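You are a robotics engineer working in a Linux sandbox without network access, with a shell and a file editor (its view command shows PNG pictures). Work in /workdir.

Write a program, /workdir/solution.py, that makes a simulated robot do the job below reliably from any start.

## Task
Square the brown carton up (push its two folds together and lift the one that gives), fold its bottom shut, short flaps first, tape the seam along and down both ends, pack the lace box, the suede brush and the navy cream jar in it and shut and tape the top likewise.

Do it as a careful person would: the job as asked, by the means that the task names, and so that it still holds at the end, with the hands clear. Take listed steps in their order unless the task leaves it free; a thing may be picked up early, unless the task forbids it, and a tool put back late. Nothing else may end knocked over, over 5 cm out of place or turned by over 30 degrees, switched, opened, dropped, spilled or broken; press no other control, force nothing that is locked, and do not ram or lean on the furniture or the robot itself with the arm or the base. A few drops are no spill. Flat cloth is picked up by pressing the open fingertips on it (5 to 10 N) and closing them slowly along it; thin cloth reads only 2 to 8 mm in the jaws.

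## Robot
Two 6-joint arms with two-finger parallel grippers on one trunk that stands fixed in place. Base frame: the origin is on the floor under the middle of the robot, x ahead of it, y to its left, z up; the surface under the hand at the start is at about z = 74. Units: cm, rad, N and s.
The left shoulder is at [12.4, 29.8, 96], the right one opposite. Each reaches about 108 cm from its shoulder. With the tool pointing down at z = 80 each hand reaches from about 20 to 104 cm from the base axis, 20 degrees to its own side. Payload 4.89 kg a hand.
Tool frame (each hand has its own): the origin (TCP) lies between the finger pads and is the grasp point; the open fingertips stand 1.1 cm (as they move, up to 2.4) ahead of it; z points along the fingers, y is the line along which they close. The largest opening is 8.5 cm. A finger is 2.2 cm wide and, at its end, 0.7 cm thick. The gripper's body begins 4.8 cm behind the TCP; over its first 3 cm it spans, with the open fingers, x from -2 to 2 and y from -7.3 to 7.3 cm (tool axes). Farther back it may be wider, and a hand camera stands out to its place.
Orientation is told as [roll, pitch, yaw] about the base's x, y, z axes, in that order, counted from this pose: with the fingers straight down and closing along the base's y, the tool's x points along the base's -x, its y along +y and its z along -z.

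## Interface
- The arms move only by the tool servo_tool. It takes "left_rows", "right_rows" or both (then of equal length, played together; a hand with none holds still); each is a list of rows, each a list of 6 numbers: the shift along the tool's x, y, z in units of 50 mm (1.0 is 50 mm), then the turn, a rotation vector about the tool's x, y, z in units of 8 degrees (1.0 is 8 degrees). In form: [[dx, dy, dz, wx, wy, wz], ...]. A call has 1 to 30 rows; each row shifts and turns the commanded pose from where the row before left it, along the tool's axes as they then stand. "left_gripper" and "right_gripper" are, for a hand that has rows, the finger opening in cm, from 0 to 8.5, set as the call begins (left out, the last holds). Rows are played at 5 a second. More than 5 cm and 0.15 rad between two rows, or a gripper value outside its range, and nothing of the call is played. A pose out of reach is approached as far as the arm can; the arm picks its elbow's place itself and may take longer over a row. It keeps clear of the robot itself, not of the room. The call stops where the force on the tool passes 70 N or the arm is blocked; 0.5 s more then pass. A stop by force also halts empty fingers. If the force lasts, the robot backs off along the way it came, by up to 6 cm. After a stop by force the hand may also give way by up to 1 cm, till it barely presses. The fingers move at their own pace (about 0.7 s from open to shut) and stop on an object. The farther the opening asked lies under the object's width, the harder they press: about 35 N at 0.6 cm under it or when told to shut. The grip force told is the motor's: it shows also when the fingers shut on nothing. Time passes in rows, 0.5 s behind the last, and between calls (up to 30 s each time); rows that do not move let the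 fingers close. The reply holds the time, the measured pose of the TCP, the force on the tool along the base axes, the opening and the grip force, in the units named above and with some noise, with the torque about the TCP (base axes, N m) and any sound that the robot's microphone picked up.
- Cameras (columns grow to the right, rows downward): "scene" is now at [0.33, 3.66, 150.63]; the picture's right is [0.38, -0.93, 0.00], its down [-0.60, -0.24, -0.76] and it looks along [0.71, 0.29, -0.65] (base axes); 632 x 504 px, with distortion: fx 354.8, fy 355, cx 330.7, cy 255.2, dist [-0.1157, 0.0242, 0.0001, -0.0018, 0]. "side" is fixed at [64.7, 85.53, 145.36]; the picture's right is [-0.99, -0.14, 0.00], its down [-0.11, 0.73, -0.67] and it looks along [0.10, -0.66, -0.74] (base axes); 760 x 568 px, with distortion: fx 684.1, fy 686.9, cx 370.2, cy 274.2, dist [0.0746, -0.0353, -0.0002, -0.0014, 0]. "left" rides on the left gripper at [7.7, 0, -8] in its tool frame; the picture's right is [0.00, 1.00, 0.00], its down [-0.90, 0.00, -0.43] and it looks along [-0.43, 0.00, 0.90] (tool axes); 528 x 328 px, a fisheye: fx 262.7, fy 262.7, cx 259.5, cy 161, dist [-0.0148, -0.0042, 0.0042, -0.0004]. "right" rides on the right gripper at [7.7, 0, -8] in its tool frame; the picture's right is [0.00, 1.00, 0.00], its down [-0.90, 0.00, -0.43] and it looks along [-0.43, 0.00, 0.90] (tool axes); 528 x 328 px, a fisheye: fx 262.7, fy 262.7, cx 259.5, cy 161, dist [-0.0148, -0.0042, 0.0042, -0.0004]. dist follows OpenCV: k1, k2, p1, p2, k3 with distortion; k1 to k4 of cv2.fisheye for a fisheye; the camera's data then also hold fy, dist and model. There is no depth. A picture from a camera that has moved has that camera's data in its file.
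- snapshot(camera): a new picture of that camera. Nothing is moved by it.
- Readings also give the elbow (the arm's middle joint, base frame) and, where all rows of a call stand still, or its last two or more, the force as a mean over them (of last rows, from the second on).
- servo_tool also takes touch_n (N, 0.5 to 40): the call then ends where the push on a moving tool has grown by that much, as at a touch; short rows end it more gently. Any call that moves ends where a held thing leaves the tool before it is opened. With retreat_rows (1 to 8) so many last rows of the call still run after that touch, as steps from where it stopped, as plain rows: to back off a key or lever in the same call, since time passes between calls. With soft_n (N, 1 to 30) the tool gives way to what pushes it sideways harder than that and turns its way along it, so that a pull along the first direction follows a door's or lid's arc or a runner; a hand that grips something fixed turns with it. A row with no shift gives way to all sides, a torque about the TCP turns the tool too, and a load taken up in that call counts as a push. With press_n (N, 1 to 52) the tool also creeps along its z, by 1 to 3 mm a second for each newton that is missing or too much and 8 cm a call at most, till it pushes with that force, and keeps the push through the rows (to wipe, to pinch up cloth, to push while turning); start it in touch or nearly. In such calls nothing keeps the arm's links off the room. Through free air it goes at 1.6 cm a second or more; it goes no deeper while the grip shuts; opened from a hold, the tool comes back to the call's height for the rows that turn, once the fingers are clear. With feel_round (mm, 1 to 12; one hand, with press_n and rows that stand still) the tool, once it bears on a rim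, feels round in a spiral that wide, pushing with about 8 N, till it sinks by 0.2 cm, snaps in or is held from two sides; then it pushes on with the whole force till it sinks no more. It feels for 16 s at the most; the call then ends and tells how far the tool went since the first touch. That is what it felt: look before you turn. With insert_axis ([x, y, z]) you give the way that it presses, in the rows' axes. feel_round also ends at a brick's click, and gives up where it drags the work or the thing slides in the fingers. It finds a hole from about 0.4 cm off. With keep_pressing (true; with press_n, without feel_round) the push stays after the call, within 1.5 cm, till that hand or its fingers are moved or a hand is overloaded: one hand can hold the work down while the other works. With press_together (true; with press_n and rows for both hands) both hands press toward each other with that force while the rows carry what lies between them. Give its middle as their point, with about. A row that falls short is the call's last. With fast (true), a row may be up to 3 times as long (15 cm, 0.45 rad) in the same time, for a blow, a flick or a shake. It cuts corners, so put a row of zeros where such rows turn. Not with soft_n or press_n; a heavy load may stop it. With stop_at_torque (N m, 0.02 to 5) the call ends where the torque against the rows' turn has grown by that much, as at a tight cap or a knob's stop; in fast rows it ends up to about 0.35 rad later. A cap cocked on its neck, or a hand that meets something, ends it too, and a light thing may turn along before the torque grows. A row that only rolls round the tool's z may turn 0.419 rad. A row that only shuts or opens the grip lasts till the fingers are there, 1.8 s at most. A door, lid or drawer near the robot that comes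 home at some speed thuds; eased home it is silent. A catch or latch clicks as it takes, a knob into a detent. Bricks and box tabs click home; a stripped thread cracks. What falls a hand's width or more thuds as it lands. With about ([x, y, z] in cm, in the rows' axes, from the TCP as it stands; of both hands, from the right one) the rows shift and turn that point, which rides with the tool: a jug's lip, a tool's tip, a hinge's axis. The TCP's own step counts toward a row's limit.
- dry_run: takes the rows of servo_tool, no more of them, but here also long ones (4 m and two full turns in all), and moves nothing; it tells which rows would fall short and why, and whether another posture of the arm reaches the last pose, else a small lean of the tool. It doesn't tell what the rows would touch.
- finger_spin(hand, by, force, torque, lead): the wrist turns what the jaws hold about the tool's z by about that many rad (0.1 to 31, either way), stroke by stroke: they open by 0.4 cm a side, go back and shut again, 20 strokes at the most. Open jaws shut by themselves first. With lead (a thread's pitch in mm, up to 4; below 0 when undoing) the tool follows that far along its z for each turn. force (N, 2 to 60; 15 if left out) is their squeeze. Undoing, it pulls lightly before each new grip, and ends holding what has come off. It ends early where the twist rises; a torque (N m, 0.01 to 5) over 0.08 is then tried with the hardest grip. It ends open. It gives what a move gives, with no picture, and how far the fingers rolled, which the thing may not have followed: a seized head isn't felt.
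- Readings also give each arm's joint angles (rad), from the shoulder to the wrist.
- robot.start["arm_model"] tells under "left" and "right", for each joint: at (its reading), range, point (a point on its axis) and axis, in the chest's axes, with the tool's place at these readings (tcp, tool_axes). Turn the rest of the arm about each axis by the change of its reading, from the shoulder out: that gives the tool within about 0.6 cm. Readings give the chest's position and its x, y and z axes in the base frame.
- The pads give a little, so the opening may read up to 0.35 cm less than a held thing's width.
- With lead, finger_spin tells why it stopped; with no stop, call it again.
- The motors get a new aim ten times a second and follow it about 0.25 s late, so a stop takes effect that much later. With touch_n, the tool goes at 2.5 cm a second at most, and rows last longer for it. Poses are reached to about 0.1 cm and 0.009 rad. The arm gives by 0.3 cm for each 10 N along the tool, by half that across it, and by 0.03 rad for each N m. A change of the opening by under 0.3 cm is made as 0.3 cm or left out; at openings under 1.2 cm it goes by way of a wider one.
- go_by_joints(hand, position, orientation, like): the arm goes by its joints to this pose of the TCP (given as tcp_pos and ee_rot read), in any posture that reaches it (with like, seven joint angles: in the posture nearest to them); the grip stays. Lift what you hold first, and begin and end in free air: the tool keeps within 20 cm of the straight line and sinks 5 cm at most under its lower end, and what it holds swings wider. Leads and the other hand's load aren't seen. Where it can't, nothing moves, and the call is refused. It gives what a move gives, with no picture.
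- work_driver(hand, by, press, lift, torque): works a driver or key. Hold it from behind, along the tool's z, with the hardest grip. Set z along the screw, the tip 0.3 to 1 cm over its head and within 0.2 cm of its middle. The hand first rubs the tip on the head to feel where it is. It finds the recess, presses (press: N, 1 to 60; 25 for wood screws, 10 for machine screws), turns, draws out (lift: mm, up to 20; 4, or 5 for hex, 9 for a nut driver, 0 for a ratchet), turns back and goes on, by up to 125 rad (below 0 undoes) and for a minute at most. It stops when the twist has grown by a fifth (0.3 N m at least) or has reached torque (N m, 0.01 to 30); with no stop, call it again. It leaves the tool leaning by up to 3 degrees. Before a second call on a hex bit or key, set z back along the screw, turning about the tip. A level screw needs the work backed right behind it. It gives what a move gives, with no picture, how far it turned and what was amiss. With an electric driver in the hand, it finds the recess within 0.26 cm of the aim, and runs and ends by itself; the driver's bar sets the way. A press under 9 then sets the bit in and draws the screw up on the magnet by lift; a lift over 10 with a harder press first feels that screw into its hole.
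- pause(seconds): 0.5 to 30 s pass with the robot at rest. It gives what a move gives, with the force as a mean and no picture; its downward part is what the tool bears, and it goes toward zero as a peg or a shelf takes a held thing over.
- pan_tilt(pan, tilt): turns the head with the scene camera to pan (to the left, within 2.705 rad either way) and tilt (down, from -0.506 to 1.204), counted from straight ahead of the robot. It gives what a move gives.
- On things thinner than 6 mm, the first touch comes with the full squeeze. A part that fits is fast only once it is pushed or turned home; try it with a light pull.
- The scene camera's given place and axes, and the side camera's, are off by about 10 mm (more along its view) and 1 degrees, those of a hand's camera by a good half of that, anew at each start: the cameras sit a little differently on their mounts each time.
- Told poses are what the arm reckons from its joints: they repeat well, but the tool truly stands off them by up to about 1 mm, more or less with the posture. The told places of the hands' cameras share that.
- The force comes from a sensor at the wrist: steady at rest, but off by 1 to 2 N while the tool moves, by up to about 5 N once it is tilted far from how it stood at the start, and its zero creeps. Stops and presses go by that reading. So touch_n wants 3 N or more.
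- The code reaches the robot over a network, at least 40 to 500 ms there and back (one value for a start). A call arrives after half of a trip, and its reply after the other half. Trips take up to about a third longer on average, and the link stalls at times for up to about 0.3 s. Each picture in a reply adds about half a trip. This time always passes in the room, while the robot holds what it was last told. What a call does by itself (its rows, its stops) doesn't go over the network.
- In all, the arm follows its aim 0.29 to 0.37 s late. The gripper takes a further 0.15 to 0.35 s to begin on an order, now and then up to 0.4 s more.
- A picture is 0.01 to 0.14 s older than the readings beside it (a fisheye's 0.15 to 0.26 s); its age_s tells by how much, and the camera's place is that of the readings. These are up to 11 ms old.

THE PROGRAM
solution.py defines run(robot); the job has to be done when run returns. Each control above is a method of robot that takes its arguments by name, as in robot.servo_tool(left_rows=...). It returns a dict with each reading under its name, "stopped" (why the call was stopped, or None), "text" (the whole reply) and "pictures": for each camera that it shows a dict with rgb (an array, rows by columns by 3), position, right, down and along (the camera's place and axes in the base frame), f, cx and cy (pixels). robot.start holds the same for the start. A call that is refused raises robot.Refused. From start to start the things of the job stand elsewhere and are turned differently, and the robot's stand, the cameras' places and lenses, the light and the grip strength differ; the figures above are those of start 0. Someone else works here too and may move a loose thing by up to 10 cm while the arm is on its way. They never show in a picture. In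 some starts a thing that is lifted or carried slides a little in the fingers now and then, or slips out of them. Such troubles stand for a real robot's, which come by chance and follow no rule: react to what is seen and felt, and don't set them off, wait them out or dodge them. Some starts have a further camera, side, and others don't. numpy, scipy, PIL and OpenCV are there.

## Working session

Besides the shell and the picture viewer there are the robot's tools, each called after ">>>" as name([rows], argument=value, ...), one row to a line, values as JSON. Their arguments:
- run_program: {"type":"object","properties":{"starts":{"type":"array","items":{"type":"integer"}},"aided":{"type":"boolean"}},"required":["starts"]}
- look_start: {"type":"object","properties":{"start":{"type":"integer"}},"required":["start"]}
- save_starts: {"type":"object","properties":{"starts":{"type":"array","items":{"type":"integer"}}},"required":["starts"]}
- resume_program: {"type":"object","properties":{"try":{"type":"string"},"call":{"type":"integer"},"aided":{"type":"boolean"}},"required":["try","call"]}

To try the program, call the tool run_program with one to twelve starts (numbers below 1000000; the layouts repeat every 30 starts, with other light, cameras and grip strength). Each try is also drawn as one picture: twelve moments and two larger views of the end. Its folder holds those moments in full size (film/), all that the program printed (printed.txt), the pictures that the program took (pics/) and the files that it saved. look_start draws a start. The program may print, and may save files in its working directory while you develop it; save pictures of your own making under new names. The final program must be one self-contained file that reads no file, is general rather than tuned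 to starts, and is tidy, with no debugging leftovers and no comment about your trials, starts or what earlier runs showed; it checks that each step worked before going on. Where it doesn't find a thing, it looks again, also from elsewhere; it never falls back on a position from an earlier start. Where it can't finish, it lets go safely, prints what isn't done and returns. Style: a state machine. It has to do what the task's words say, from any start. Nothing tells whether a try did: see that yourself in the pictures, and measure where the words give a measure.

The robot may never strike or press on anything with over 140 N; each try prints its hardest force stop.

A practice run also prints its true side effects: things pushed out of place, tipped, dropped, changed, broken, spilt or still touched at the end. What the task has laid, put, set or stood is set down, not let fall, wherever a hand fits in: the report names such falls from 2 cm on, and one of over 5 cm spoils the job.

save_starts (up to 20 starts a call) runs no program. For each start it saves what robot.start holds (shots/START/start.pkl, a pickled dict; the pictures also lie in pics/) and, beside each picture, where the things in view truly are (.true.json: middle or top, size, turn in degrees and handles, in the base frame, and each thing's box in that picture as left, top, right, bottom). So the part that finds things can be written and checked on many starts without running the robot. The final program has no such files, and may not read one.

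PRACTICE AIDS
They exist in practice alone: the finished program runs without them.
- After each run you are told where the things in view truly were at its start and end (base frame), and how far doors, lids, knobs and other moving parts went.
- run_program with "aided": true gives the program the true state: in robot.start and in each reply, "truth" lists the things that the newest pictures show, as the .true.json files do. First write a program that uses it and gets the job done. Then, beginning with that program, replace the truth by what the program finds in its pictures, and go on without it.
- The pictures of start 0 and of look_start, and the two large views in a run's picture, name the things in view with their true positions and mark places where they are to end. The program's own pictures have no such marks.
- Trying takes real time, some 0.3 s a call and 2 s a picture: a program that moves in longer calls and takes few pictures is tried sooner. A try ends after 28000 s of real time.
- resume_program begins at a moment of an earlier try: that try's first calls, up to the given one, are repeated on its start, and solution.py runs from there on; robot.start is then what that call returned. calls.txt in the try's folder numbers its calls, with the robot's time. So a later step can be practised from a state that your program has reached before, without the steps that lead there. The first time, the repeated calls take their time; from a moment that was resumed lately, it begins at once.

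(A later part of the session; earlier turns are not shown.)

```bash
cd /workdir; cat src/a_geometry.py src/b_robot.py
```

```text
"""Squares up the brown carton, shuts and tapes its bottom, packs it and shuts and tapes its top.

Lengths are in cm and angles in degrees unless they are joint angles. A pose is (position, axes).
"""
import itertools
import math
import re
from collections import Counter, namedtuple

import cv2
import numpy as np
from scipy.ndimage import map_coordinates
from scipy.optimize import least_squares
from scipy.spatial.transform import Rotation

EX, EY, EZ = np.eye(3)
DOWN = np.diag([-1.0, 1.0, -1.0])
SIDE = {'left': 1, 'right': -1}
OTHER = {'left': 'right', 'right': 'left'}
TABLE = 74.0


class Trouble(Exception):
    """A step did not work; the job goes on in the state `then`, or else with the same step."""

    def __init__(self, why, then=None):
        super().__init__(why)
        self.then = then


# ---------------------------------------------------------------- geometry

def vec(*values):
    return np.array(values, float)


def unit(v):
    return np.asarray(v, float) / np.linalg.norm(v)


def rot(axis, angle):
    return cv2.Rodrigues(unit(axis) * math.radians(angle))[0]


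def cos(angle):
    return math.cos(math.radians(angle))


def sin(angle):
    return math.sin(math.radians(angle))


def wrap(angle, period=360):
    return (angle + period / 2) % period - period / 2


def shifted(pose, *shift):
    return pose[0] + vec(*shift), pose[1]


def backed(pose, distance):
    return pose[0] - distance * pose[1][:, 2], pose[1]


class Block(namedtuple('Block', 'x y yaw length width height')):
    """A cuboid that stands on the table; its length lies along x at yaw 0."""

    def at(self, x=0.0, y=0.0, z=0.0):
        """The point at x, y in the block's own axes, z above the table."""
        return vec(self.x, self.y, TABLE) + rot(EZ, self.yaw) @ vec(x, y, z)

    def distance(self, points):
        local = (points - self.at(z=self.height / 2)) @ rot(EZ, self.yaw)
        out = np.abs(local) - vec(self.length, self.width, self.height) / 2
        return np.linalg.norm(np.maximum(out, 0), axis=-1) + np.minimum(out.max(-1), 0)

    def corners(self):
        return np.array([self.at(a * self.length / 2, b * self.width / 2)[:2]
                         for a, b in ((1, 1), (-1, 1), (-1, -1), (1, -1))])

    def gap(self, other):
        """How far two footprints are apart at least; below 0 where they overlap."""
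        axes = np.hstack([rot(EZ, block.yaw)[:2, :2] for block in (self, other)])
        a, b = self.corners() @ axes, other.corners() @ axes
        return np.maximum(a.min(0) - b.max(0), b.min(0) - a.max(0)).max()


def region(x0, x1, y0, y1, height=1.0):
    return Block((x0 + x1) / 2, (y0 + y1) / 2, 0.0, x1 - x0, y1 - y0, height)


TABLETOP = region(0, 200, -90, 90, 0)


# ---------------------------------------------------------------- arms

SHOULDER = vec(6.0, 42.0, 96.0)
UPPER_ARM, FOREARM, WRIST_OFFSET, WRIST, TOOL = 42.5, 39.2, 13.4, 10.0, 24.2


def ahead(opening):
    """How far the fingertips stand ahead of the TCP."""
    return float(np.interp(opening, [0, 3, 6, 8.5], [2.4, 2.35, 1.9, 1.1]))


def joints(hand, poses, spare=0.3):
    """Azimuth, shoulder, elbow, and the tool's pitch, roll and spin for each pose; NaN out of reach."""
    side = SIDE[hand]
    axes = np.array([pose[1] for pose in poses])
    wrist = np.array([pose[0] for pose in poses]) - TOOL * axes[:, :, 2] - SHOULDER * (1, side, 1)
    radius = np.maximum(np.hypot(wrist[:, 0], wrist[:, 1]), WRIST_OFFSET)
    azimuth = np.arctan2(wrist[:, 1], wrist[:, 0]) + side * np.arcsin(WRIST_OFFSET / radius)
    m = Rotation.from_rotvec(-azimuth[:, None] * EZ).as_matrix() @ axes @ DOWN
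    pitch, spin = np.arctan2(m[:, 0, 2], m[:, 2, 2]), np.arctan2(m[:, 1, 0], m[:, 1, 1])
    roll = -np.arcsin(np.clip(m[:, 1, 2], -1, 1))
    out = np.sqrt(radius ** 2 - WRIST_OFFSET ** 2) - WRIST * np.cos(pitch)
    up = wrist[:, 2] + WRIST * np.sin(pitch)
    span = np.hypot(out, up)
    elbow = np.arccos(np.clip((span ** 2 - UPPER_ARM ** 2 - FOREARM ** 2) / (2 * UPPER_ARM * FOREARM), -1, 1))
    shoulder = np.arctan2(out, up) - np.arctan2(FOREARM * np.sin(elbow), UPPER_ARM + FOREARM * np.cos(elbow))
    q = np.column_stack([azimuth, shoulder, elbow, pitch, roll, spin])
    if spare is not None:
        q[(span > UPPER_ARM + FOREARM - spare) | (elbow > 2.7) | (shoulder + elbow - pitch > 4.7)
          | (np.abs(roll) > 1.37) | (np.abs(spin) > 3.02)] = np.nan
    return q


def reachable(hand, poses, spare=0.3):
    return not np.isnan(joints(hand, poses, spare)).any()


def links(hand, q):
    """For rows of joint angles: the TCP, the tool's axes and a chain of points along the arm."""
    side = SIDE[hand]
    out = np.column_stack([np.cos(q[:, 0]), np.sin(q[:, 0]), np.zeros(len(q))])
    inward = -side * np.cross(EZ, out)

    def along(angle):
        return np.sin(angle)[:, None] * out + np.cos(angle)[:, None] * EZ

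    elbow = SHOULDER * (1, side, 1) + UPPER_ARM * along(q[:, 1])
    first = elbow + FOREARM * along(q[:, 1] + q[:, 2])
    second = first + WRIST_OFFSET * inward
    third = second + WRIST * along(q[:, 3] + math.pi / 2)
    axes = (Rotation.from_rotvec(q[:, :1] * EZ) * Rotation.from_euler('YXZ', q[:, 3:])).as_matrix() @ DOWN
    chain = np.stack([elbow + WRIST_OFFSET * inward, elbow, first, second, third], axis=1)
    return third + TOOL * axes[:, :, 2], axes, chain


def hand_balls(opening):
    """Balls (x, y, z, radius in the tool's axes) that fill the hand."""
    tip, pad, knuckle = ahead(opening), opening / 2, 4.8 + opening / 8.5
    finger = [(x, pad + 0.35, tip - back, 0.45) for x in (-0.7, 0.7) for back in (0.4, 1.8, 3.2)]
    finger += [(0, pad + 1.3, tip - 4.9, 1.3), (0, knuckle, -5.8, 1.5), (0, knuckle, -7.8, 1.5), (0, 2, -7, 2)]
    body = [(0, 0, -back, 3.9) for back in (11, 14, 18, 22, 26)]
    body += [(8.1, 0, -9.6, 1.9), (5, 0, -12, 1.2), (-4.0, 0, -9.7, 1.7), (-4.0, 0, -11.2, 1.7)]
    return np.array(finger + [(x, -y, z, r) for x, y, z, r in finger] + body)


def arm_balls(hand, q, tool_balls):
    """Centres (one set for each row of joint angles) and radii of balls that fill the arm and its load."""
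    tcp, axes, chain = links(hand, q)
    steps = vec(0, 0.5, 1, 1.2, 1.4, 1.6, 1.8, 2, 2.5, 3, 3.5, 4)
    weights = np.maximum(1 - np.abs(steps[:, None] - np.arange(5)), 0)
    tool = tcp[:, None] + tool_balls[:, :3] @ axes.transpose(0, 2, 1)
    return np.concatenate([tool, weights @ chain], axis=1), np.r_[tool_balls[:, 3], np.where(steps < 1.1, 7.0, 4.8)]


# ---------------------------------------------------------------- robot

# A thing in the fingers: the opening on it, balls that fill it (in the tool's axes) and where it belongs.
Hold = namedtuple('Hold', 'name width balls pose opening headroom')


class Rig:
    """The robot's controls in terms of poses, and travel that keeps clear of known things."""

    def __init__(self, robot, obstacles):
        self.robot = robot
        self.obstacles = obstacles
        self.reply = robot.start
        self.aim = {hand: self.pose(hand) for hand in SIDE}
        self.held = dict.fromkeys(SIDE)
        self.heard = set()

    def pose(self, hand):
        turn = Rotation.from_euler('xyz', self.reply[hand + '_ee_rot']).as_matrix()
        return np.array(self.reply[hand + '_tcp_pos'], float), turn @ DOWN

    def force(self, hand):
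        return np.array(self.reply[hand + '_contact_force'], float)

    def opening(self, hand):
        return self.reply[hand + '_opening']

    def lost(self, hand):
        hold, stop = self.held[hand], self.reply['stopped'] or ''
        return bool(hold) and (self.opening(hand) < hold.width - 0.5 or f'({hand} hand): the held thing left' in stop)

    def sync(self, *hands):
        """Counts further moves from where the hands are."""
        for hand in hands:
            self.aim[hand] = self.pose(hand)

    def play(self, paths, grip=None, **options):
        """Runs the hands through lists of poses. Tells whether a touch that was asked for ended it."""
        count = max(map(len, paths.values()))
        for first in range(0, count, 30):
            call = {hand + '_gripper': float(opening) for hand, opening in (grip or {}).items()}
            for hand, path in paths.items():
                rows = call[hand + '_rows'] = []
                for index in range(first, min(count, first + 30)):
                    (p, axes), goal = self.aim[hand], path[min(index, len(path) - 1)]
                    turn = Rotation.from_matrix(axes.T @ goal[1]).as_rotvec(degrees=True)
                    rows.append(np.r_[axes.T @ (goal[0] - p) / 5, turn / 8].tolist())
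                    self.aim[hand] = goal
            try:
                self.reply = self.robot.servo_tool(**call, **options)
            except self.robot.Refused as refusal:
                self.sync(*paths)
                raise Trouble(f'a move was refused: {refusal}')
            text, stop = self.reply['text'], self.reply['stopped']
            self.heard.update(line for line in text.split('\n') if 'heard' in line)
            for hand in filter(self.lost, paths):
                raise Trouble(f'the {self.held[hand].name} has slipped out of the fingers')
            if stop or 'as far as the arm can' in text:
                self.sync(*paths)
                if stop and 'held thing left' in stop:  # only card that the open fingers were pressing on
                    row = first + int(re.search(r'\d+', stop)[0])
                    return self.move(**{hand: path[row:] or path[-1:] for hand, path in paths.items()}, grip=grip, **options)
                if stop and 'touch_n' in options:
                    return True
                raise Trouble(f'a move ended early: {stop or "out of reach"}')
        return False

    def move(self, left=None, right=None, step=4.0, turn=7.5, rest=0, grip=None, **options):
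        """Takes each hand along straight lines through one pose or a list of them, both in step."""
        goals = {hand: [self.aim[hand]] + (goal if isinstance(goal, list) else [goal])
                 for hand, goal in (('left', left), ('right', right)) if goal is not None}
        paths = {hand: [] for hand in goals}
        for leg in range(1, max(map(len, goals.values()))):
            legs = {}
            for hand, way in goals.items():
                (p0, r0), (p1, r1) = (way[min(index, len(way) - 1)] for index in (leg - 1, leg))
                legs[hand] = p0, r0, p1 - p0, Rotation.from_matrix(r1 @ r0.T).as_rotvec()
            rows = max(1, *(math.ceil(max(np.linalg.norm(shift) / step, np.linalg.norm(np.degrees(spin)) / turn))
                            for _, _, shift, spin in legs.values()))
            for hand, (p0, r0, shift, spin) in legs.items():
                paths[hand] += [(p0 + shift * part, cv2.Rodrigues(spin * part)[0] @ r0)
                                for part in np.arange(1, rows + 1) / rows]
        return self.play({hand: path + path[-1:] * rest for hand, path in paths.items()}, grip, **options)

    def grip(self, hand, opening):
        self.play({hand: [self.aim[hand]]}, {hand: opening})

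    def feel(self, hand):
        """The force on a hand at rest."""
        self.play({hand: [self.aim[hand]] * 3})
        return self.force(hand)

    def press(self, hand, direction, force, reach, zero):
        """Moves a hand along a direction till it pushes with about that force, or with all that its grip bears."""
        hold, gone, step = self.held[hand], 0.0, 0.0
        give = 0.04 + 0.1 * bool(hold) * (1 - (direction @ self.aim[hand][1][:, 2]) ** 2)
        while gone < reach:
            missing = force - (zero - self.force(hand)) @ direction
            prised = hold and self.opening(hand) > hold.width + 0.15
            if abs(missing) < 0.2 * force or (prised and 0 < missing < 0.55 * force):
                return
            if missing * step < 0:
                give *= 0.6
            step = float(np.clip(missing * give, -0.8, 0.8))
            self.move(**{hand: shifted(self.aim[hand], *(step * direction))}, rest=3)
            gone += abs(step)
        raise Trouble(f'the {hand} hand does not find the surface that it should press on')

    def balls(self, hand, opening=None):
        balls = hand_balls(self.opening(hand) if opening is None else opening)
        return np.vstack([balls, self.held[hand].balls]) if self.held[hand] else balls

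    def clearance(self, hand, q, balls, blocks=None):
        """For each row of joint angles, how far the arm stays off the blocks (or else off everything known)."""
        centres, radii = arm_balls(hand, q, balls)
        gaps = [block.distance(centres) for block in (self.obstacles() if blocks is None else blocks)]
        if blocks is None:
            other = OTHER[hand]
            theirs, sizes = arm_balls(other, joints(other, [self.aim[other]], None), self.balls(other))
            apart = np.linalg.norm(centres[:, :, None] - theirs[0], axis=-1) - sizes
            gaps += [centres[..., 2] - TABLE, apart.min(-1) - 1]
        return (np.min(gaps, axis=0) - radii).min(-1)

    def clearances(self, hand, ways, opening, blocks, spare):
        """For equally long lists of poses, how far the empty arm stays off the blocks; -inf out of reach."""
        q = joints(hand, [pose for way in ways for pose in way], spare).reshape(len(ways), -1, 6)
        gaps, reached = np.full(len(ways), -np.inf), ~np.isnan(q).any((1, 2))
        if reached.any():
            along = self.clearance(hand, q[reached].reshape(-1, 6), hand_balls(opening), blocks)
            gaps[reached] = along.reshape(reached.sum(), -1).min(1)
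        return gaps

    def route(self, hand, goal, balls):
        """Rows of joint angles along a short, clear way to the goal."""
        start, end = joints(hand, [self.aim[hand]], None)[0], joints(hand, [goal], 0)[0]
        if np.isnan(end).any():
            raise Trouble(f'the {hand} hand cannot reach {goal[0].round()}')
        ends = self.clearance(hand, np.array([start, end]), balls)
        weight = vec(70, 70, 50, 25, 25, 25)

        def lengths(way):
            return np.r_[0, np.cumsum(np.linalg.norm(np.diff(way, axis=0) * weight, axis=1) + 1e-6)]

        def above(pose, q):
            lifted = joints(hand, [shifted(pose, -back, 0, up) for back, up in ((0, 9), (0, 18), (3, 18))])
            raised = [q + (0, -lift, fold, 0, 0, 0) for lift, fold in ((0.08, 0), (0.18, 0), (0.3, 0.1), (0.45, 0.45))]
            return raised + list(lifted[~np.isnan(lifted).any(1)])

        firsts, lasts = above(self.aim[hand], start), above(goal, end)
        detours = np.random.default_rng(0).normal((0, -0.3, 0.3, 0, 0, 0), (0.35, 0.2, 0.3, 0.2, 0.2, 0.5), (60, 6))
        ways = [[start, end]] + [[start, first, last, end] for first in firsts for last in lasts]
        ways += [[start, firsts[0], start + (end - start) * part + detour, lasts[0], end]
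                 for detour in detours for part in (0.1, 0.5)]
        best, best_margin = None, -1.0
        for way in sorted(map(np.array, ways), key=lambda way: lengths(way)[-1]):
            if way[:, 2].min() < min(0.3, start[2], end[2]) or way[:, 2].max() > 2.7 or np.abs(way[:, 5]).max() > 3.06:
                continue
            marks = lengths(way)
            gone = np.linspace(0, marks[-1], int(marks[-1] / 1.5) + 2)
            q = np.column_stack([np.interp(gone, marks, column) for column in way.T])
            wanted = np.minimum(3.0, np.minimum(ends[0] + 0.15 * gone, ends[1] + 0.15 * gone[::-1]) - 0.3)
            margin = (self.clearance(hand, q, balls) - wanted).min()
            if self.held[hand]:  # a load is not swung back over the table's edge
                x = links(hand, q)[0][:, 0]
                margin = min(margin, (x.min() - min(x[0], x[-1]) + 2) / 20)
            if margin > best_margin:
                best, best_margin = q, margin
            if margin >= 0:
                break
        if best is None:
            raise Trouble(f'the {hand} hand finds no clear way to {goal[0].round()}')
        return best

    def travel(self, hand, goal, opening=None):
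        """Takes a hand through free air to the goal."""
        self.sync(hand)
        widest = max(self.opening(hand), opening or 0)
        tcp, axes, _ = links(hand, self.route(hand, goal, self.balls(hand, widest)))
        step = 3.0 if self.held[hand] else 4.5
        turns = Rotation.from_matrix(axes[1:] @ axes[:-1].transpose(0, 2, 1)).magnitude()
        effort = np.r_[0, np.cumsum(np.maximum(np.linalg.norm(np.diff(tcp, axis=0), axis=1) / step, turns / 0.14))]
        keep = [0]
        for index in range(1, len(effort) - 1):
            if effort[index + 1] - effort[keep[-1]] > 1:
                keep.append(index)
        path = [(tcp[index], axes[index]) for index in keep[1:]] + [goal]
        self.move(**{hand: path}, step=4.8, turn=8.3, rest=1, grip=None if opening is None else {hand: opening})
        self.sync(hand)

    def picture(self, hand):
        return View(self.robot.snapshot(camera=hand)['pictures'][hand], hand, self.pose(hand), self.opening(hand))


CAMERA_AT = vec(7.7, 0, -8)
CAMERA_AXES = rot(EY, -25.5) @ rot(EZ, 90)


def viewpoint(target, distance, slant, bearing, spin):
    """The pose from which the hand's camera sees the target clear of the fingers.

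    The camera stands off by `slant` from the vertical toward `bearing`; at spin 0 it is on the robot's side.
    """
    lean = rot(rot(EZ, bearing) @ EY, slant)
    axes = lean @ rot(EZ, spin) @ DOWN @ rot(EY, 17)
    return target + distance * lean @ EZ - axes @ CAMERA_AT, axes
```

```bash
cd /workdir; cat src/c_vision.py src/d_things.py
```

```text
# ---------------------------------------------------------------- vision

# Each tint is log(R/G) and log(B/G) under white light, and how far off that direction a colour may lie.
TINTS = {'brown': (0.19, -0.27, 0.13), 'green': (-0.36, -0.2, 0.17), 'navy': (-0.15, 0.34, 0.2),
         'blue': (-0.22, 0.32, 0.2), 'red': (0.8, -0.06, 0.25), 'orange': (0.42, -0.52, 0.25)}
# Ways in which a small thing stands out from what it lies on, as weights of log(R/G), log(B/G) and log(G).
CONTRASTS = {'browner': (2.2, -2.2, 0), 'bluer': (0, 3, 0), 'purpler': (10, 7, 0), 'lighter': (0, 0, 1.8)}


def round_kernel(size):
    return cv2.getStructuringElement(cv2.MORPH_ELLIPSE, (size, size))


class View:
    """A picture of a hand's camera, as maps of how much each pixel is of a tint."""

    def __init__(self, picture, hand, tool, opening):
        self.hand, self.tool = hand, tool
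        self.told = np.array(picture['position'], float)
        u, _, vt = np.linalg.svd(np.column_stack([picture['right'], picture['down'], picture['along']]))
        self.position, self.axes = self.told, u @ vt
        self.told_axes = self.axes
        self.focal, self.middle = vec(picture['f'], picture['fy']), vec(picture['cx'], picture['cy'])
        self.lens = np.array(picture['dist'][:4], float)
        rgb = cv2.GaussianBlur(np.asarray(picture['rgb'], np.float32), (0, 0), 0.7)
        self.seen = self.free_of_fingers(rgb.shape[:2], opening)
        red, green, blue = np.log(rgb + 4).transpose(2, 0, 1)
        colour = np.dstack([red - green, blue - green])
        plain = (self.seen > 0) & (rgb.min(-1) > 40) & (rgb.max(-1) < 250)
        grey = np.zeros(2)
        for tolerance in (0.2, 0.12, 0.08):
            near = plain & (np.linalg.norm(colour - grey, axis=-1) < tolerance)
            grey = np.median(colour[near], axis=0) if near.sum() > 500 else grey
        self.colour, self.light = (colour - grey).astype(np.float32), green
        self.maps = {}

    def free_of_fingers(self, shape, opening):
        rows, columns = np.indices(shape)
        seen = (np.hypot(columns - self.middle[0], rows - self.middle[1]) < 255).astype(np.uint8)
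        balls = hand_balls(opening)
        for side in (1, -1):
            finger = balls[(balls[:, 1] * side > 0) & (balls[:, 2] > -7.5)]
            rim = np.vstack([finger[:, :3] + (finger[:, 3:] + 0.45) * d for d in (EX, -EX, EY, -EY, EZ)])
            pixels = self.project(self.tool[0] + rim @ self.tool[1].T)
            cv2.fillConvexPoly(seen, cv2.convexHull(pixels[pixels[:, 0] > -900].astype(np.int32)), 0)
        return seen.astype(np.float32)

    def mounted(self, mount):
        """Corrects the told place of the camera by a shift and a turn in its own axes."""
        self.position = self.told + self.told_axes @ mount[:3]
        self.axes = self.told_axes @ cv2.Rodrigues(np.radians(mount[3:]))[0]
        return self

    def project(self, points):
        local = (points - self.position) @ self.axes
        radius = np.hypot(local[..., 0], local[..., 1]) + 1e-9
        angle = np.arctan2(radius, local[..., 2])
        bent = angle * np.polyval(np.r_[self.lens[::-1], 1], angle * angle)
        pixels = local[..., :2] * (bent / radius)[..., None] * self.focal + self.middle
        return np.where(angle[..., None] < 1.5, pixels, -1000).astype(np.float32)

    def tinted(self, tint):
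        *colour, spread = TINTS[tint]
        strength = self.colour @ (colour / np.dot(colour, colour))
        off = np.linalg.norm(self.colour - strength[..., None] * colour, axis=-1)
        like = np.clip(strength, 0, 1) * np.exp(-(off / spread / np.maximum(strength, 1)) ** 4)
        if tint == 'navy':  # the area within the light ring that is printed on the jar's blue lid
            lines = np.clip((cv2.morphologyEx(self.light, cv2.MORPH_TOPHAT, round_kernel(11)) - 0.06) / 0.14, 0, 1)
            lines *= cv2.morphologyEx(like, cv2.MORPH_CLOSE, round_kernel(11)) ** 2
            return cv2.morphologyEx(lines, cv2.MORPH_CLOSE, round_kernel(23))
        if tint == 'orange':  # stronger than brown card
            return like * np.clip((strength - 0.7) / 0.25, 0, 1)
        return like

    def standing_out(self, contrast):
        size = int(6 * self.focal[0] / (self.position[2] - TABLE - 3)) | 1
        level = cv2.GaussianBlur(np.dstack([self.colour, self.light]) @ np.float32(CONTRASTS[contrast]), (0, 0), 1.2)
        level = cv2.morphologyEx(level, cv2.MORPH_CLOSE, round_kernel(size // 8 | 1))
        return np.minimum(cv2.morphologyEx(level, cv2.MORPH_TOPHAT, np.ones((size, size), np.uint8)), 1.6)

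    def likeness(self, tint):
        if tint not in self.maps:
            self.maps[tint] = (self.tinted if tint in TINTS else self.standing_out)(tint).astype(np.float32)
        return self.maps[tint]

    def sample(self, image, points):
        """An image's values at points of the room, and whether each is in sight."""
        pixels = self.project(points).reshape(-1, 2)
        values = map_coordinates(image, pixels.T[::-1], order=1)
        seen = map_coordinates(self.seen, pixels.T[::-1], order=0) > 0
        return values.reshape(points.shape[:-1]), seen.reshape(points.shape[:-1])


# Points round an upright prism of one tint, with their outward normals; it reaches from `low` to `high`.
# An edge within `tolerance` supports a fit; at least the share `in_sight` of the points is expected to show.
Outline = namedtuple('Outline', 'tint points normals low high tolerance in_sight', defaults=[0.35, 0.0])
Fit = namedtuple('Fit', 'x y yaw support')


def oblong(tint, length, width, low, high, centre=(0, 0)):
    points, normals = [], []
    for normal, half, span in (((1, 0), length / 2, width), ((0, 1), width / 2, length)):
        offsets = np.linspace(-0.5, 0.5, int(np.clip(span / 1.2, 4, 16))) * (span - min(0.4 * span, 1.6))
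        for sign, offset in itertools.product((1, -1), offsets):
            normals.append(sign * vec(*normal))
            points.append(centre + normals[-1] * half + offset * vec(*normal[::-1]))
    return Outline(tint, np.array(points), np.array(normals), low, high)


def disc(tint, radius, low, high, centre=(0, 0), angles=range(0, 360, 18)):
    normals = np.array([(cos(angle), sin(angle)) for angle in angles])
    return Outline(tint, centre + radius * normals, normals, low, high)


def silhouette(outline, places, view):
    """The points and normals of an outline as the view sees it, for each of the places (x, y, yaw)."""
    c, s = np.cos(np.radians(places[:, 2:])), np.sin(np.radians(places[:, 2:]))

    def turned(v):
        return np.stack([c * v[:, 0] - s * v[:, 1], s * v[:, 0] + c * v[:, 1], 0 * c * v[:, 0]], axis=-1)

    points, normals = turned(outline.points) + (places * (1, 1, 0))[:, None], turned(outline.normals)
    facing = ((view.position - points) * normals).sum(-1) > 0
    points[..., 2] = TABLE + np.where(facing, outline.low, outline.high)
    return points, normals


def search(views, shape, area, yaws, step, taken):
    """The few places within an area at which the outlines of a shape best match the views."""
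    first = shape[0]
    grid = np.array([area.at(x, y, np.mean(first.high)) for x in np.arange(-area.length / 2, area.length / 2, step)
                     for y in np.arange(-area.width / 2, area.width / 2, step)])
    votes = [view.sample(cv2.blur(view.likeness(first.tint), (9, 9)), grid) for view in views]
    likely = sum(like * seen for like, seen in votes) > 0.2 * sum(seen for _, seen in votes)
    for block in taken:
        likely &= block._replace(height=50).distance(grid) > 1
    places = np.array([(*(point - rot(EZ, yaw) @ np.r_[first.points.mean(0), 0])[:2], yaw)
                       for yaw in yaws for point in grid[likely]]).reshape(-1, 3)
    score, count = np.zeros(len(places)), np.zeros(len(places))
    for view, outline in itertools.product(views, shape):
        points, normals = silhouette(outline, places, view)
        inner, seen = view.sample(view.likeness(outline.tint), points - 0.8 * step * normals)
        outer, also = view.sample(view.likeness(outline.tint), points + 0.8 * step * normals)
        score += ((inner - outer) * seen * also).sum(1)
        count += (0.3 + 0.7 * seen * also).sum(1)
    best = []
    for place in places[np.argsort(-score / count)[:300]]:
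        if len(best) < 3 and all(np.hypot(*(place - other)[:2]) > 2.5 * step for other in best):
            best.append(place)
    return best


def edges(view, outline, place, window):
    """Looks across an outline for the tint's edge. Gives the rays to it and which points are seen and found."""
    (points,), (normals,) = silhouette(outline, place[None], view)
    offsets = np.arange(-window - 0.4, window + 0.41, 0.05)
    profile, seen = view.sample(view.likeness(outline.tint), points[:, None] + offsets[:, None] * normals[:, None])
    kernel = np.r_[np.linspace(0.5, 1.5, 8), 0, np.linspace(-1.5, -0.5, 8)] / 8
    drop = np.lib.stride_tricks.sliding_window_view(profile, 17, axis=1) @ kernel
    peak = (drop * np.exp(-0.3 * (offsets[8:-8] / window) ** 2)).argmax(1)
    seen = seen.all(1)
    found = seen & (drop[np.arange(len(peak)), peak] > 0.3) & (peak > 0) & (peak < drop.shape[1] - 1)
    return (points + offsets[8 + peak, None] * normals - view.position) @ view.axes, seen, found


def refine(views, shape, place, windows=(0.9, 0.6, 0.5), mount=None):
    """Fits a shape to the edges near a place. Given a mount, it is fitted too, in place."""
    pairs = list(itertools.product(views, shape))
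    for window in windows:
        measured = [edges(view, outline, place, window) for view, outline in pairs]

        def misses(values):
            parts = []
            for (view, outline), (rays, _, found) in zip(pairs, measured):
                if mount is not None:
                    view.mounted(values[3:])
                (points,), (normals,) = silhouette(outline, values[None, :3], view)
                rays = rays @ view.axes.T
                hits = view.position + rays * (points[:, 2:] - view.position[2]) / rays[:, 2:]
                parts.append(((hits - points) * normals).sum(1)[found])
            return np.concatenate(parts)

        def cost(values):
            miss = misses(values)
            return np.r_[np.sign(miss) * 0.2 * np.sqrt(np.log1p((miss / 0.2) ** 2)),
                         (values[:3] - place) * (0.02, 0.02, 0.002), values[3:] * 0.4]

        values = least_squares(cost, place if mount is None else np.r_[place, mount]).x
        place = values[:3]
        if mount is not None:
            mount[:] = values[3:]
        good = np.abs(misses(values)) < shape[0].tolerance
    normals = np.vstack([outline.normals[found] for (_, outline), (_, _, found) in zip(pairs, measured)])[good]
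    held = np.linalg.eigvalsh(normals.T @ normals)[0] >= 3
    expected = sum(max(seen.sum(), shape[0].in_sight * len(seen)) for _, seen, _ in measured)
    return Fit(*place, held * good.sum() / max(expected, 12))


def locate(views, shape, area, yaws, step=0.7, taken=()):
    """The best fit of a shape within an area, but for the blocks that other things take up."""
    windows = (1.3 * step, max(0.7 * step, 0.6), 0.5)
    fits = [refine(views, shape, place, windows) for place in search(views, shape, area, yaws, step, taken)]
    return max(fits, key=lambda fit: fit.support, default=Fit(area.x, area.y, 0.0, 0.0))


def slide(before, now, tint, points):
    """How a held thing has turned and shifted in the jaws between two views, from points on it in the tool's axes."""
    def motion(values):
        return vec(values[0], 0, values[1]), rot(EY, values[2])

    values = np.zeros(3)
    for blur in (12, 5, 1.5):
        first, second = (cv2.GaussianBlur(view.likeness(tint), (0, 0), blur) for view in (before, now))
        wanted, seen = before.sample(first, before.tool[0] + points @ before.tool[1].T)

        def misses(values):
            shift, turn = motion(values)
            like, also = now.sample(second, now.tool[0] + (points @ turn.T + shift) @ now.tool[1].T)
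            return np.r_[((like - wanted) * also)[seen], values * (5, 5, 0.02)]

        values = least_squares(lambda v: misses(v - 10), values + 10, diff_step=2e-3, x_scale=(1, 1, 5)).x - 10
    return motion(values)


def table_edge(views):
    """The x of the table's front edge: the line at table height that is an edge of plain colours in all views."""
    xs, ys = np.arange(48, 78, 0.1), np.arange(-35, 48, 0.5)
    points = np.stack(np.broadcast_arrays(xs[:, None], ys, TABLE), axis=-1)
    votes = np.zeros(len(xs) - 6)
    for view in views:
        light, seen = view.sample(view.light, points)
        tinted, _ = view.sample(np.linalg.norm(view.colour, axis=-1), points)
        plain = cv2.erode((seen & (tinted < 0.2)).astype(np.uint8), np.ones((13, 1)))[3:-3]
        step = cv2.blur((light[6:] - light[:-6]) * plain, (15, 1))
        votes += np.minimum(np.abs(step), 0.12).sum(1) / (plain.sum(1) + 20)
    votes -= cv2.blur(votes[:, None], (1, 41))[:, 0]
    return xs[3 + votes.argmax()], votes.max() / votes.std()


def mat_edge(views, edge):
    """The y of the blue mat's left edge."""
    ys = np.arange(-25, 25, 0.5)
    points = np.stack(np.broadcast_arrays(edge + np.arange(6, 38)[:, None], ys, TABLE), axis=-1)
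    samples = [view.sample(view.likeness('blue'), points) for view in views]
    blue = sum((like * seen).sum(0) for like, seen in samples) / (sum(seen.sum(0) for _, seen in samples) + 1)
    return ys[blue > 0.45].max(initial=ys[0])


# ---------------------------------------------------------------- the things of the job

# The carton's extent in x, y and z in each stance, and the x and z of the middle of its walls.
STANCES = {'flat': (27.2, 40.9, 1.4, 0.0, 0.7),
           'squared': (27.2, 24.6, 17.6, 0.0, 8.8),
           'bottom open': (17.6, 24.6, 27.2, 0.0, 13.6),
           'bottom half shut': (17.6, 24.6, 27.2, 0.0, 13.6),
           'bottom shut': (17.6, 24.6, 18.9, 0.0, 13.6),
           'on its side': (18.9, 24.6, 17.6, 4.15, 8.8),
           'top open': (17.6, 24.6, 18.9, 0.0, 5.3),
           'top half shut': (17.6, 24.6, 18.9, 0.0, 5.3),
           'top shut': (17.6, 24.6, 10.6, 0.0, 5.3)}
HALF_WALL, FLAP = 5.1, 8.5


def carton_shape(stance):
    length, width, height = STANCES[stance][:3]
    outline = oblong('brown', length, width, 0.0, height)
    if stance == 'flat':
        y = outline.points[:, 1]
        return [outline._replace(low=np.interp(y, [-20.5, -3.5], [0.6, 0]), high=np.interp(y, [3.5, 20.5], [1.4, 0.8]))]
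    if 'half shut' in stance:  # only the long flaps stand up
        return [outline._replace(high=height - FLAP * np.abs(outline.normals[:, 1]), tolerance=0.8)]
    return [outline._replace(tolerance=0.5 if 'shut' in stance else 1.0)]


def walls(carton):
    return [Block(*carton.at(x, y)[:2], carton.yaw, length, width, carton.height) for side in (1, -1)
            for x, y, length, width in ((8.7 * side, 0, 0.4, 24.6), (0, 12.2 * side, 17.6, 0.4))]


def lying_jar(contrast):
    outline = oblong(contrast, 4.8, 4.2, 0.0, 4.8)
    curved = np.abs(outline.normals[:, 0]) > 0
    return outline._replace(low=np.where(curved, 2.4, 0.5), high=np.where(curved, 2.4, 4.3))


# `lies` are the ways in which an item may lie and be seen; the first is the usual one on the table.
# `slot` is its place in the carton: clear of the short flaps' swing, with room for the hand over it.
# There the hand is turned by `spin` and tilted by `tilt` about the line along which it closes.
Item = namedtuple('Item', 'lies slot spin tilt')
Lie = namedtuple('Lie', 'size shape yaws least_support', defaults=[range(0, 180, 12), 0.55])
BOX = [Lie((8.5, width, height), [oblong('green', 8.5, width, 0.0, height)], least_support=least)
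       for width, height, least in ((4.2, 2.6, 0.55), (2.6, 4.2, 0.7))]
BRUSH = [Lie((10.0, 3.6, 4.0), [oblong(tint, 10.1, 3.7, low, 3.8)], least_support=least)
         for tint, low, least in (('brown', 1.5, 0.55), ('browner', 0.5, 0.65), ('lighter', 2.0, 0.52))]
JAR = [Lie((4.8, 4.8, 4.2), [disc('navy', 2.05, 4.2, 4.2)], [0]),
       *(Lie((4.8, 4.5, 4.8), [lying_jar(contrast)], least_support=0.72) for contrast in ('bluer', 'purpler')),
       *(Lie((4.8, 4.8, 4.2), [disc(contrast, 2.4, 0.3, 4.2)], [0], 0.72) for contrast in ('bluer', 'purpler'))]
ITEMS = {'lace box': Item(BOX, (2.3, 3.65), 0, 0), 'suede brush': Item(BRUSH, (2.3, -2.6), 0, 0),
         'navy cream jar': Item(JAR, (-5.15, 1.6), 162, -22)}


def earlier_items(name):
    return list(ITEMS)[:list(ITEMS).index(name)]


# The tape gun as it lies, in its own axes: x from handle to nose, z up from the table.
GUN = 'tape gun'
GUN_SHAPE = [oblong('red', 12.4, 2.2, 1.3, 4.5, (-9.15, -1.8)), disc('red', 3.6, 5.3, 5.3, (3.8, 1.0))]
GUN_LIE = Lie((30.7, 12.5, 5.8), GUN_SHAPE, range(-60, 61, 6))
# After a fall it may rest on other things, and lie right side up, lie overturned or stand on its edge.
_, OVERTURNED, ON_EDGE = FALLEN_GUN = [
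    Lie(size, [part._replace(tolerance=0.6, in_sight=0.9) for part in shape], range(0, 360, 8), 0.64) for size, shape in (
        (GUN_LIE.size, [*GUN_SHAPE, disc('orange', 5.25, 0.5, 5.3, (3.8, 1.0), range(0, 360, 24))]),
        (GUN_LIE.size, [oblong('red', 10.3, 2.2, 1.3, 4.5, (-10.2, 1.8)),
                        disc('orange', 5.25, 0.5, 5.3, (3.8, -1.0), range(-160, -19, 10))]),
        ((30.0, 5.8, 11.0), [oblong('red', 11.5, 3.2, 3.0, 5.0, (-8.7, 0)), oblong('orange', 10.5, 4.8, 4.0, 8.0, (3.5, 0))]))]
GUN_GRIP, GUN_ROLLER = vec(-8.5, -1.8, 2.9), vec(14.15, -5.05, 2.9)
GUN_TOOL = rot(EY, -45) @ DOWN @ rot(EZ, 180)
GUN_BALLS = np.array([(x, -1.8, 2.9, 2.0) for x in (-13.5, -10, -6.5, -3)] + [(14, -4.5, 2.9, 2.8), (11, -2.5, 2.9, 2.8)]
                     + [(3.8 + 3 * cos(a), 1 + 3 * sin(a), 2.9, 2.8) for a in range(0, 360, 60)])
GUN_MARKS = np.array([(x, y, 4.4) for x in np.arange(-4.8, -1.8, 0.06) for y in np.arange(-2.2, -1.35, 0.1)]
                     + [(3.8 + r * cos(a), 1 + r * sin(a), 5.3) for r in np.arange(2.4, 4.7, 0.15) for a in range(60, 301, 4)])


def in_hand(points):
    """Points of the gun in the axes of the tool that holds it."""
    return (points[:, :3] - GUN_GRIP) @ GUN_TOOL


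def gun_blocks(gun):
    return [Block(*gun.at(-9.35, -1.8)[:2], gun.yaw, 12.0, 2.2, 4.6), Block(*gun.at(6, 0)[:2], gun.yaw, 18.7, 12.5, 5.8)]


CLOTH = 2


def surroundings(edge, mat):
    """Blocks to keep out of, laid out from the table's front edge and the mat's left edge."""
    card, shoe_stand = region(edge + 43, 160, -90, mat + 56, 32), region(edge + 39, 160, -90, mat - 3, 22)
    cloth, kit = region(edge + 12, edge + 35, -90, mat - 4.5, 4.5), region(edge, 160, -90, mat - 36, 14)
    wall, door_handle = region(-50, 160, mat + 95, 150, 150), region(edge - 12, edge + 3, mat + 89, 150, 33)
    return [card, shoe_stand, cloth, kit, wall, door_handle]


def work_place(edge, mat):
    """Where the carton stands to be worked on: at the table's edge, in reach of both arms and off the wall."""
    x = edge + 10.5
    return vec(x, min(mat + 34, 32, math.sqrt(97.5 ** 2 - (x - SHOULDER[0]) ** 2) - SHOULDER[1]))


# ---------------------------------------------------------------- poses of the hands

def fingertip(point, axes):
    """Shut fingers whose lowest edge is at the point."""
    return point - axes @ vec(-1.1 * np.clip(8 * axes[2, 0], -1, 1), 0, ahead(0)), axes


def two_fingers(hand, point, tilt, turn=np.eye(3)):
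    """Open fingers side by side, camera outward, that touch an end of the carton at the point."""
    axes = turn @ rot(EX, -SIDE[hand] * tilt) @ rot(EZ, -SIDE[hand] * 90) @ DOWN
    return point - axes @ vec(-1.1, 0, ahead(6)), axes


def one_jaw(point, roll):
    """The right hand, wide open and rolled, with the tip of its lower finger at the point."""
    axes = rot(EX, roll) @ DOWN
    return point - axes @ vec(0, -4.25, ahead(8.5)), axes


def on_corner(hinge, angle, roll, pitch, squeeze=0.4):
    """The right hand, wide open, with a finger on each of the two walls that meet at the rising fold."""
    wall, normal = vec(0, -cos(angle), sin(angle)), vec(0, -sin(angle), -cos(angle))
    axes = rot(EX, roll) @ rot(EY, -pitch) @ DOWN
    lower, upper = (axes @ vec(1.1, y, ahead(8.5)) for y in (-4.25, 4.25))
    fold = hinge + 17 * wall
    place = np.linalg.solve([normal, EZ, EX], [normal @ (fold - lower) + 0.35, fold[2] + 0.35 - upper[2], fold[0] - lower[0]])
    return place - squeeze * wall, axes


def on_flap(hinge, inward, angle, radius, axes):
    """Shut fingers on the outer face of a flap that is folded in by the angle."""
    along, normal = EZ * cos(angle) + inward * sin(angle), EZ * sin(angle) - inward * cos(angle)
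    off = 0.2 + 1.1 * abs(normal @ axes[:, 0]) + 0.7 * abs(normal @ axes[:, 1])
    return hinge + radius * along + off * normal - ahead(0) * axes[:, 2], axes


def pointing(azimuth, dip):
    """Tool axes that point toward the azimuth and down by the dip, with the camera on top."""
    return rot(EZ, azimuth) @ rot(EY, dip - 90) @ rot(EZ, 180) @ DOWN


def on_item(block, spin, tilt, base):
    """The pose that holds an item which lies on something as thick as the base."""
    axes = rot(EZ, block.yaw + spin) @ rot(EY, tilt) @ DOWN
    low = ahead(block.width) * cos(tilt) + 1.1 * abs(sin(tilt))
    return block.at(z=base + np.clip(1.3, block.height - 3.5, block.height - 2.1) + low), axes
```

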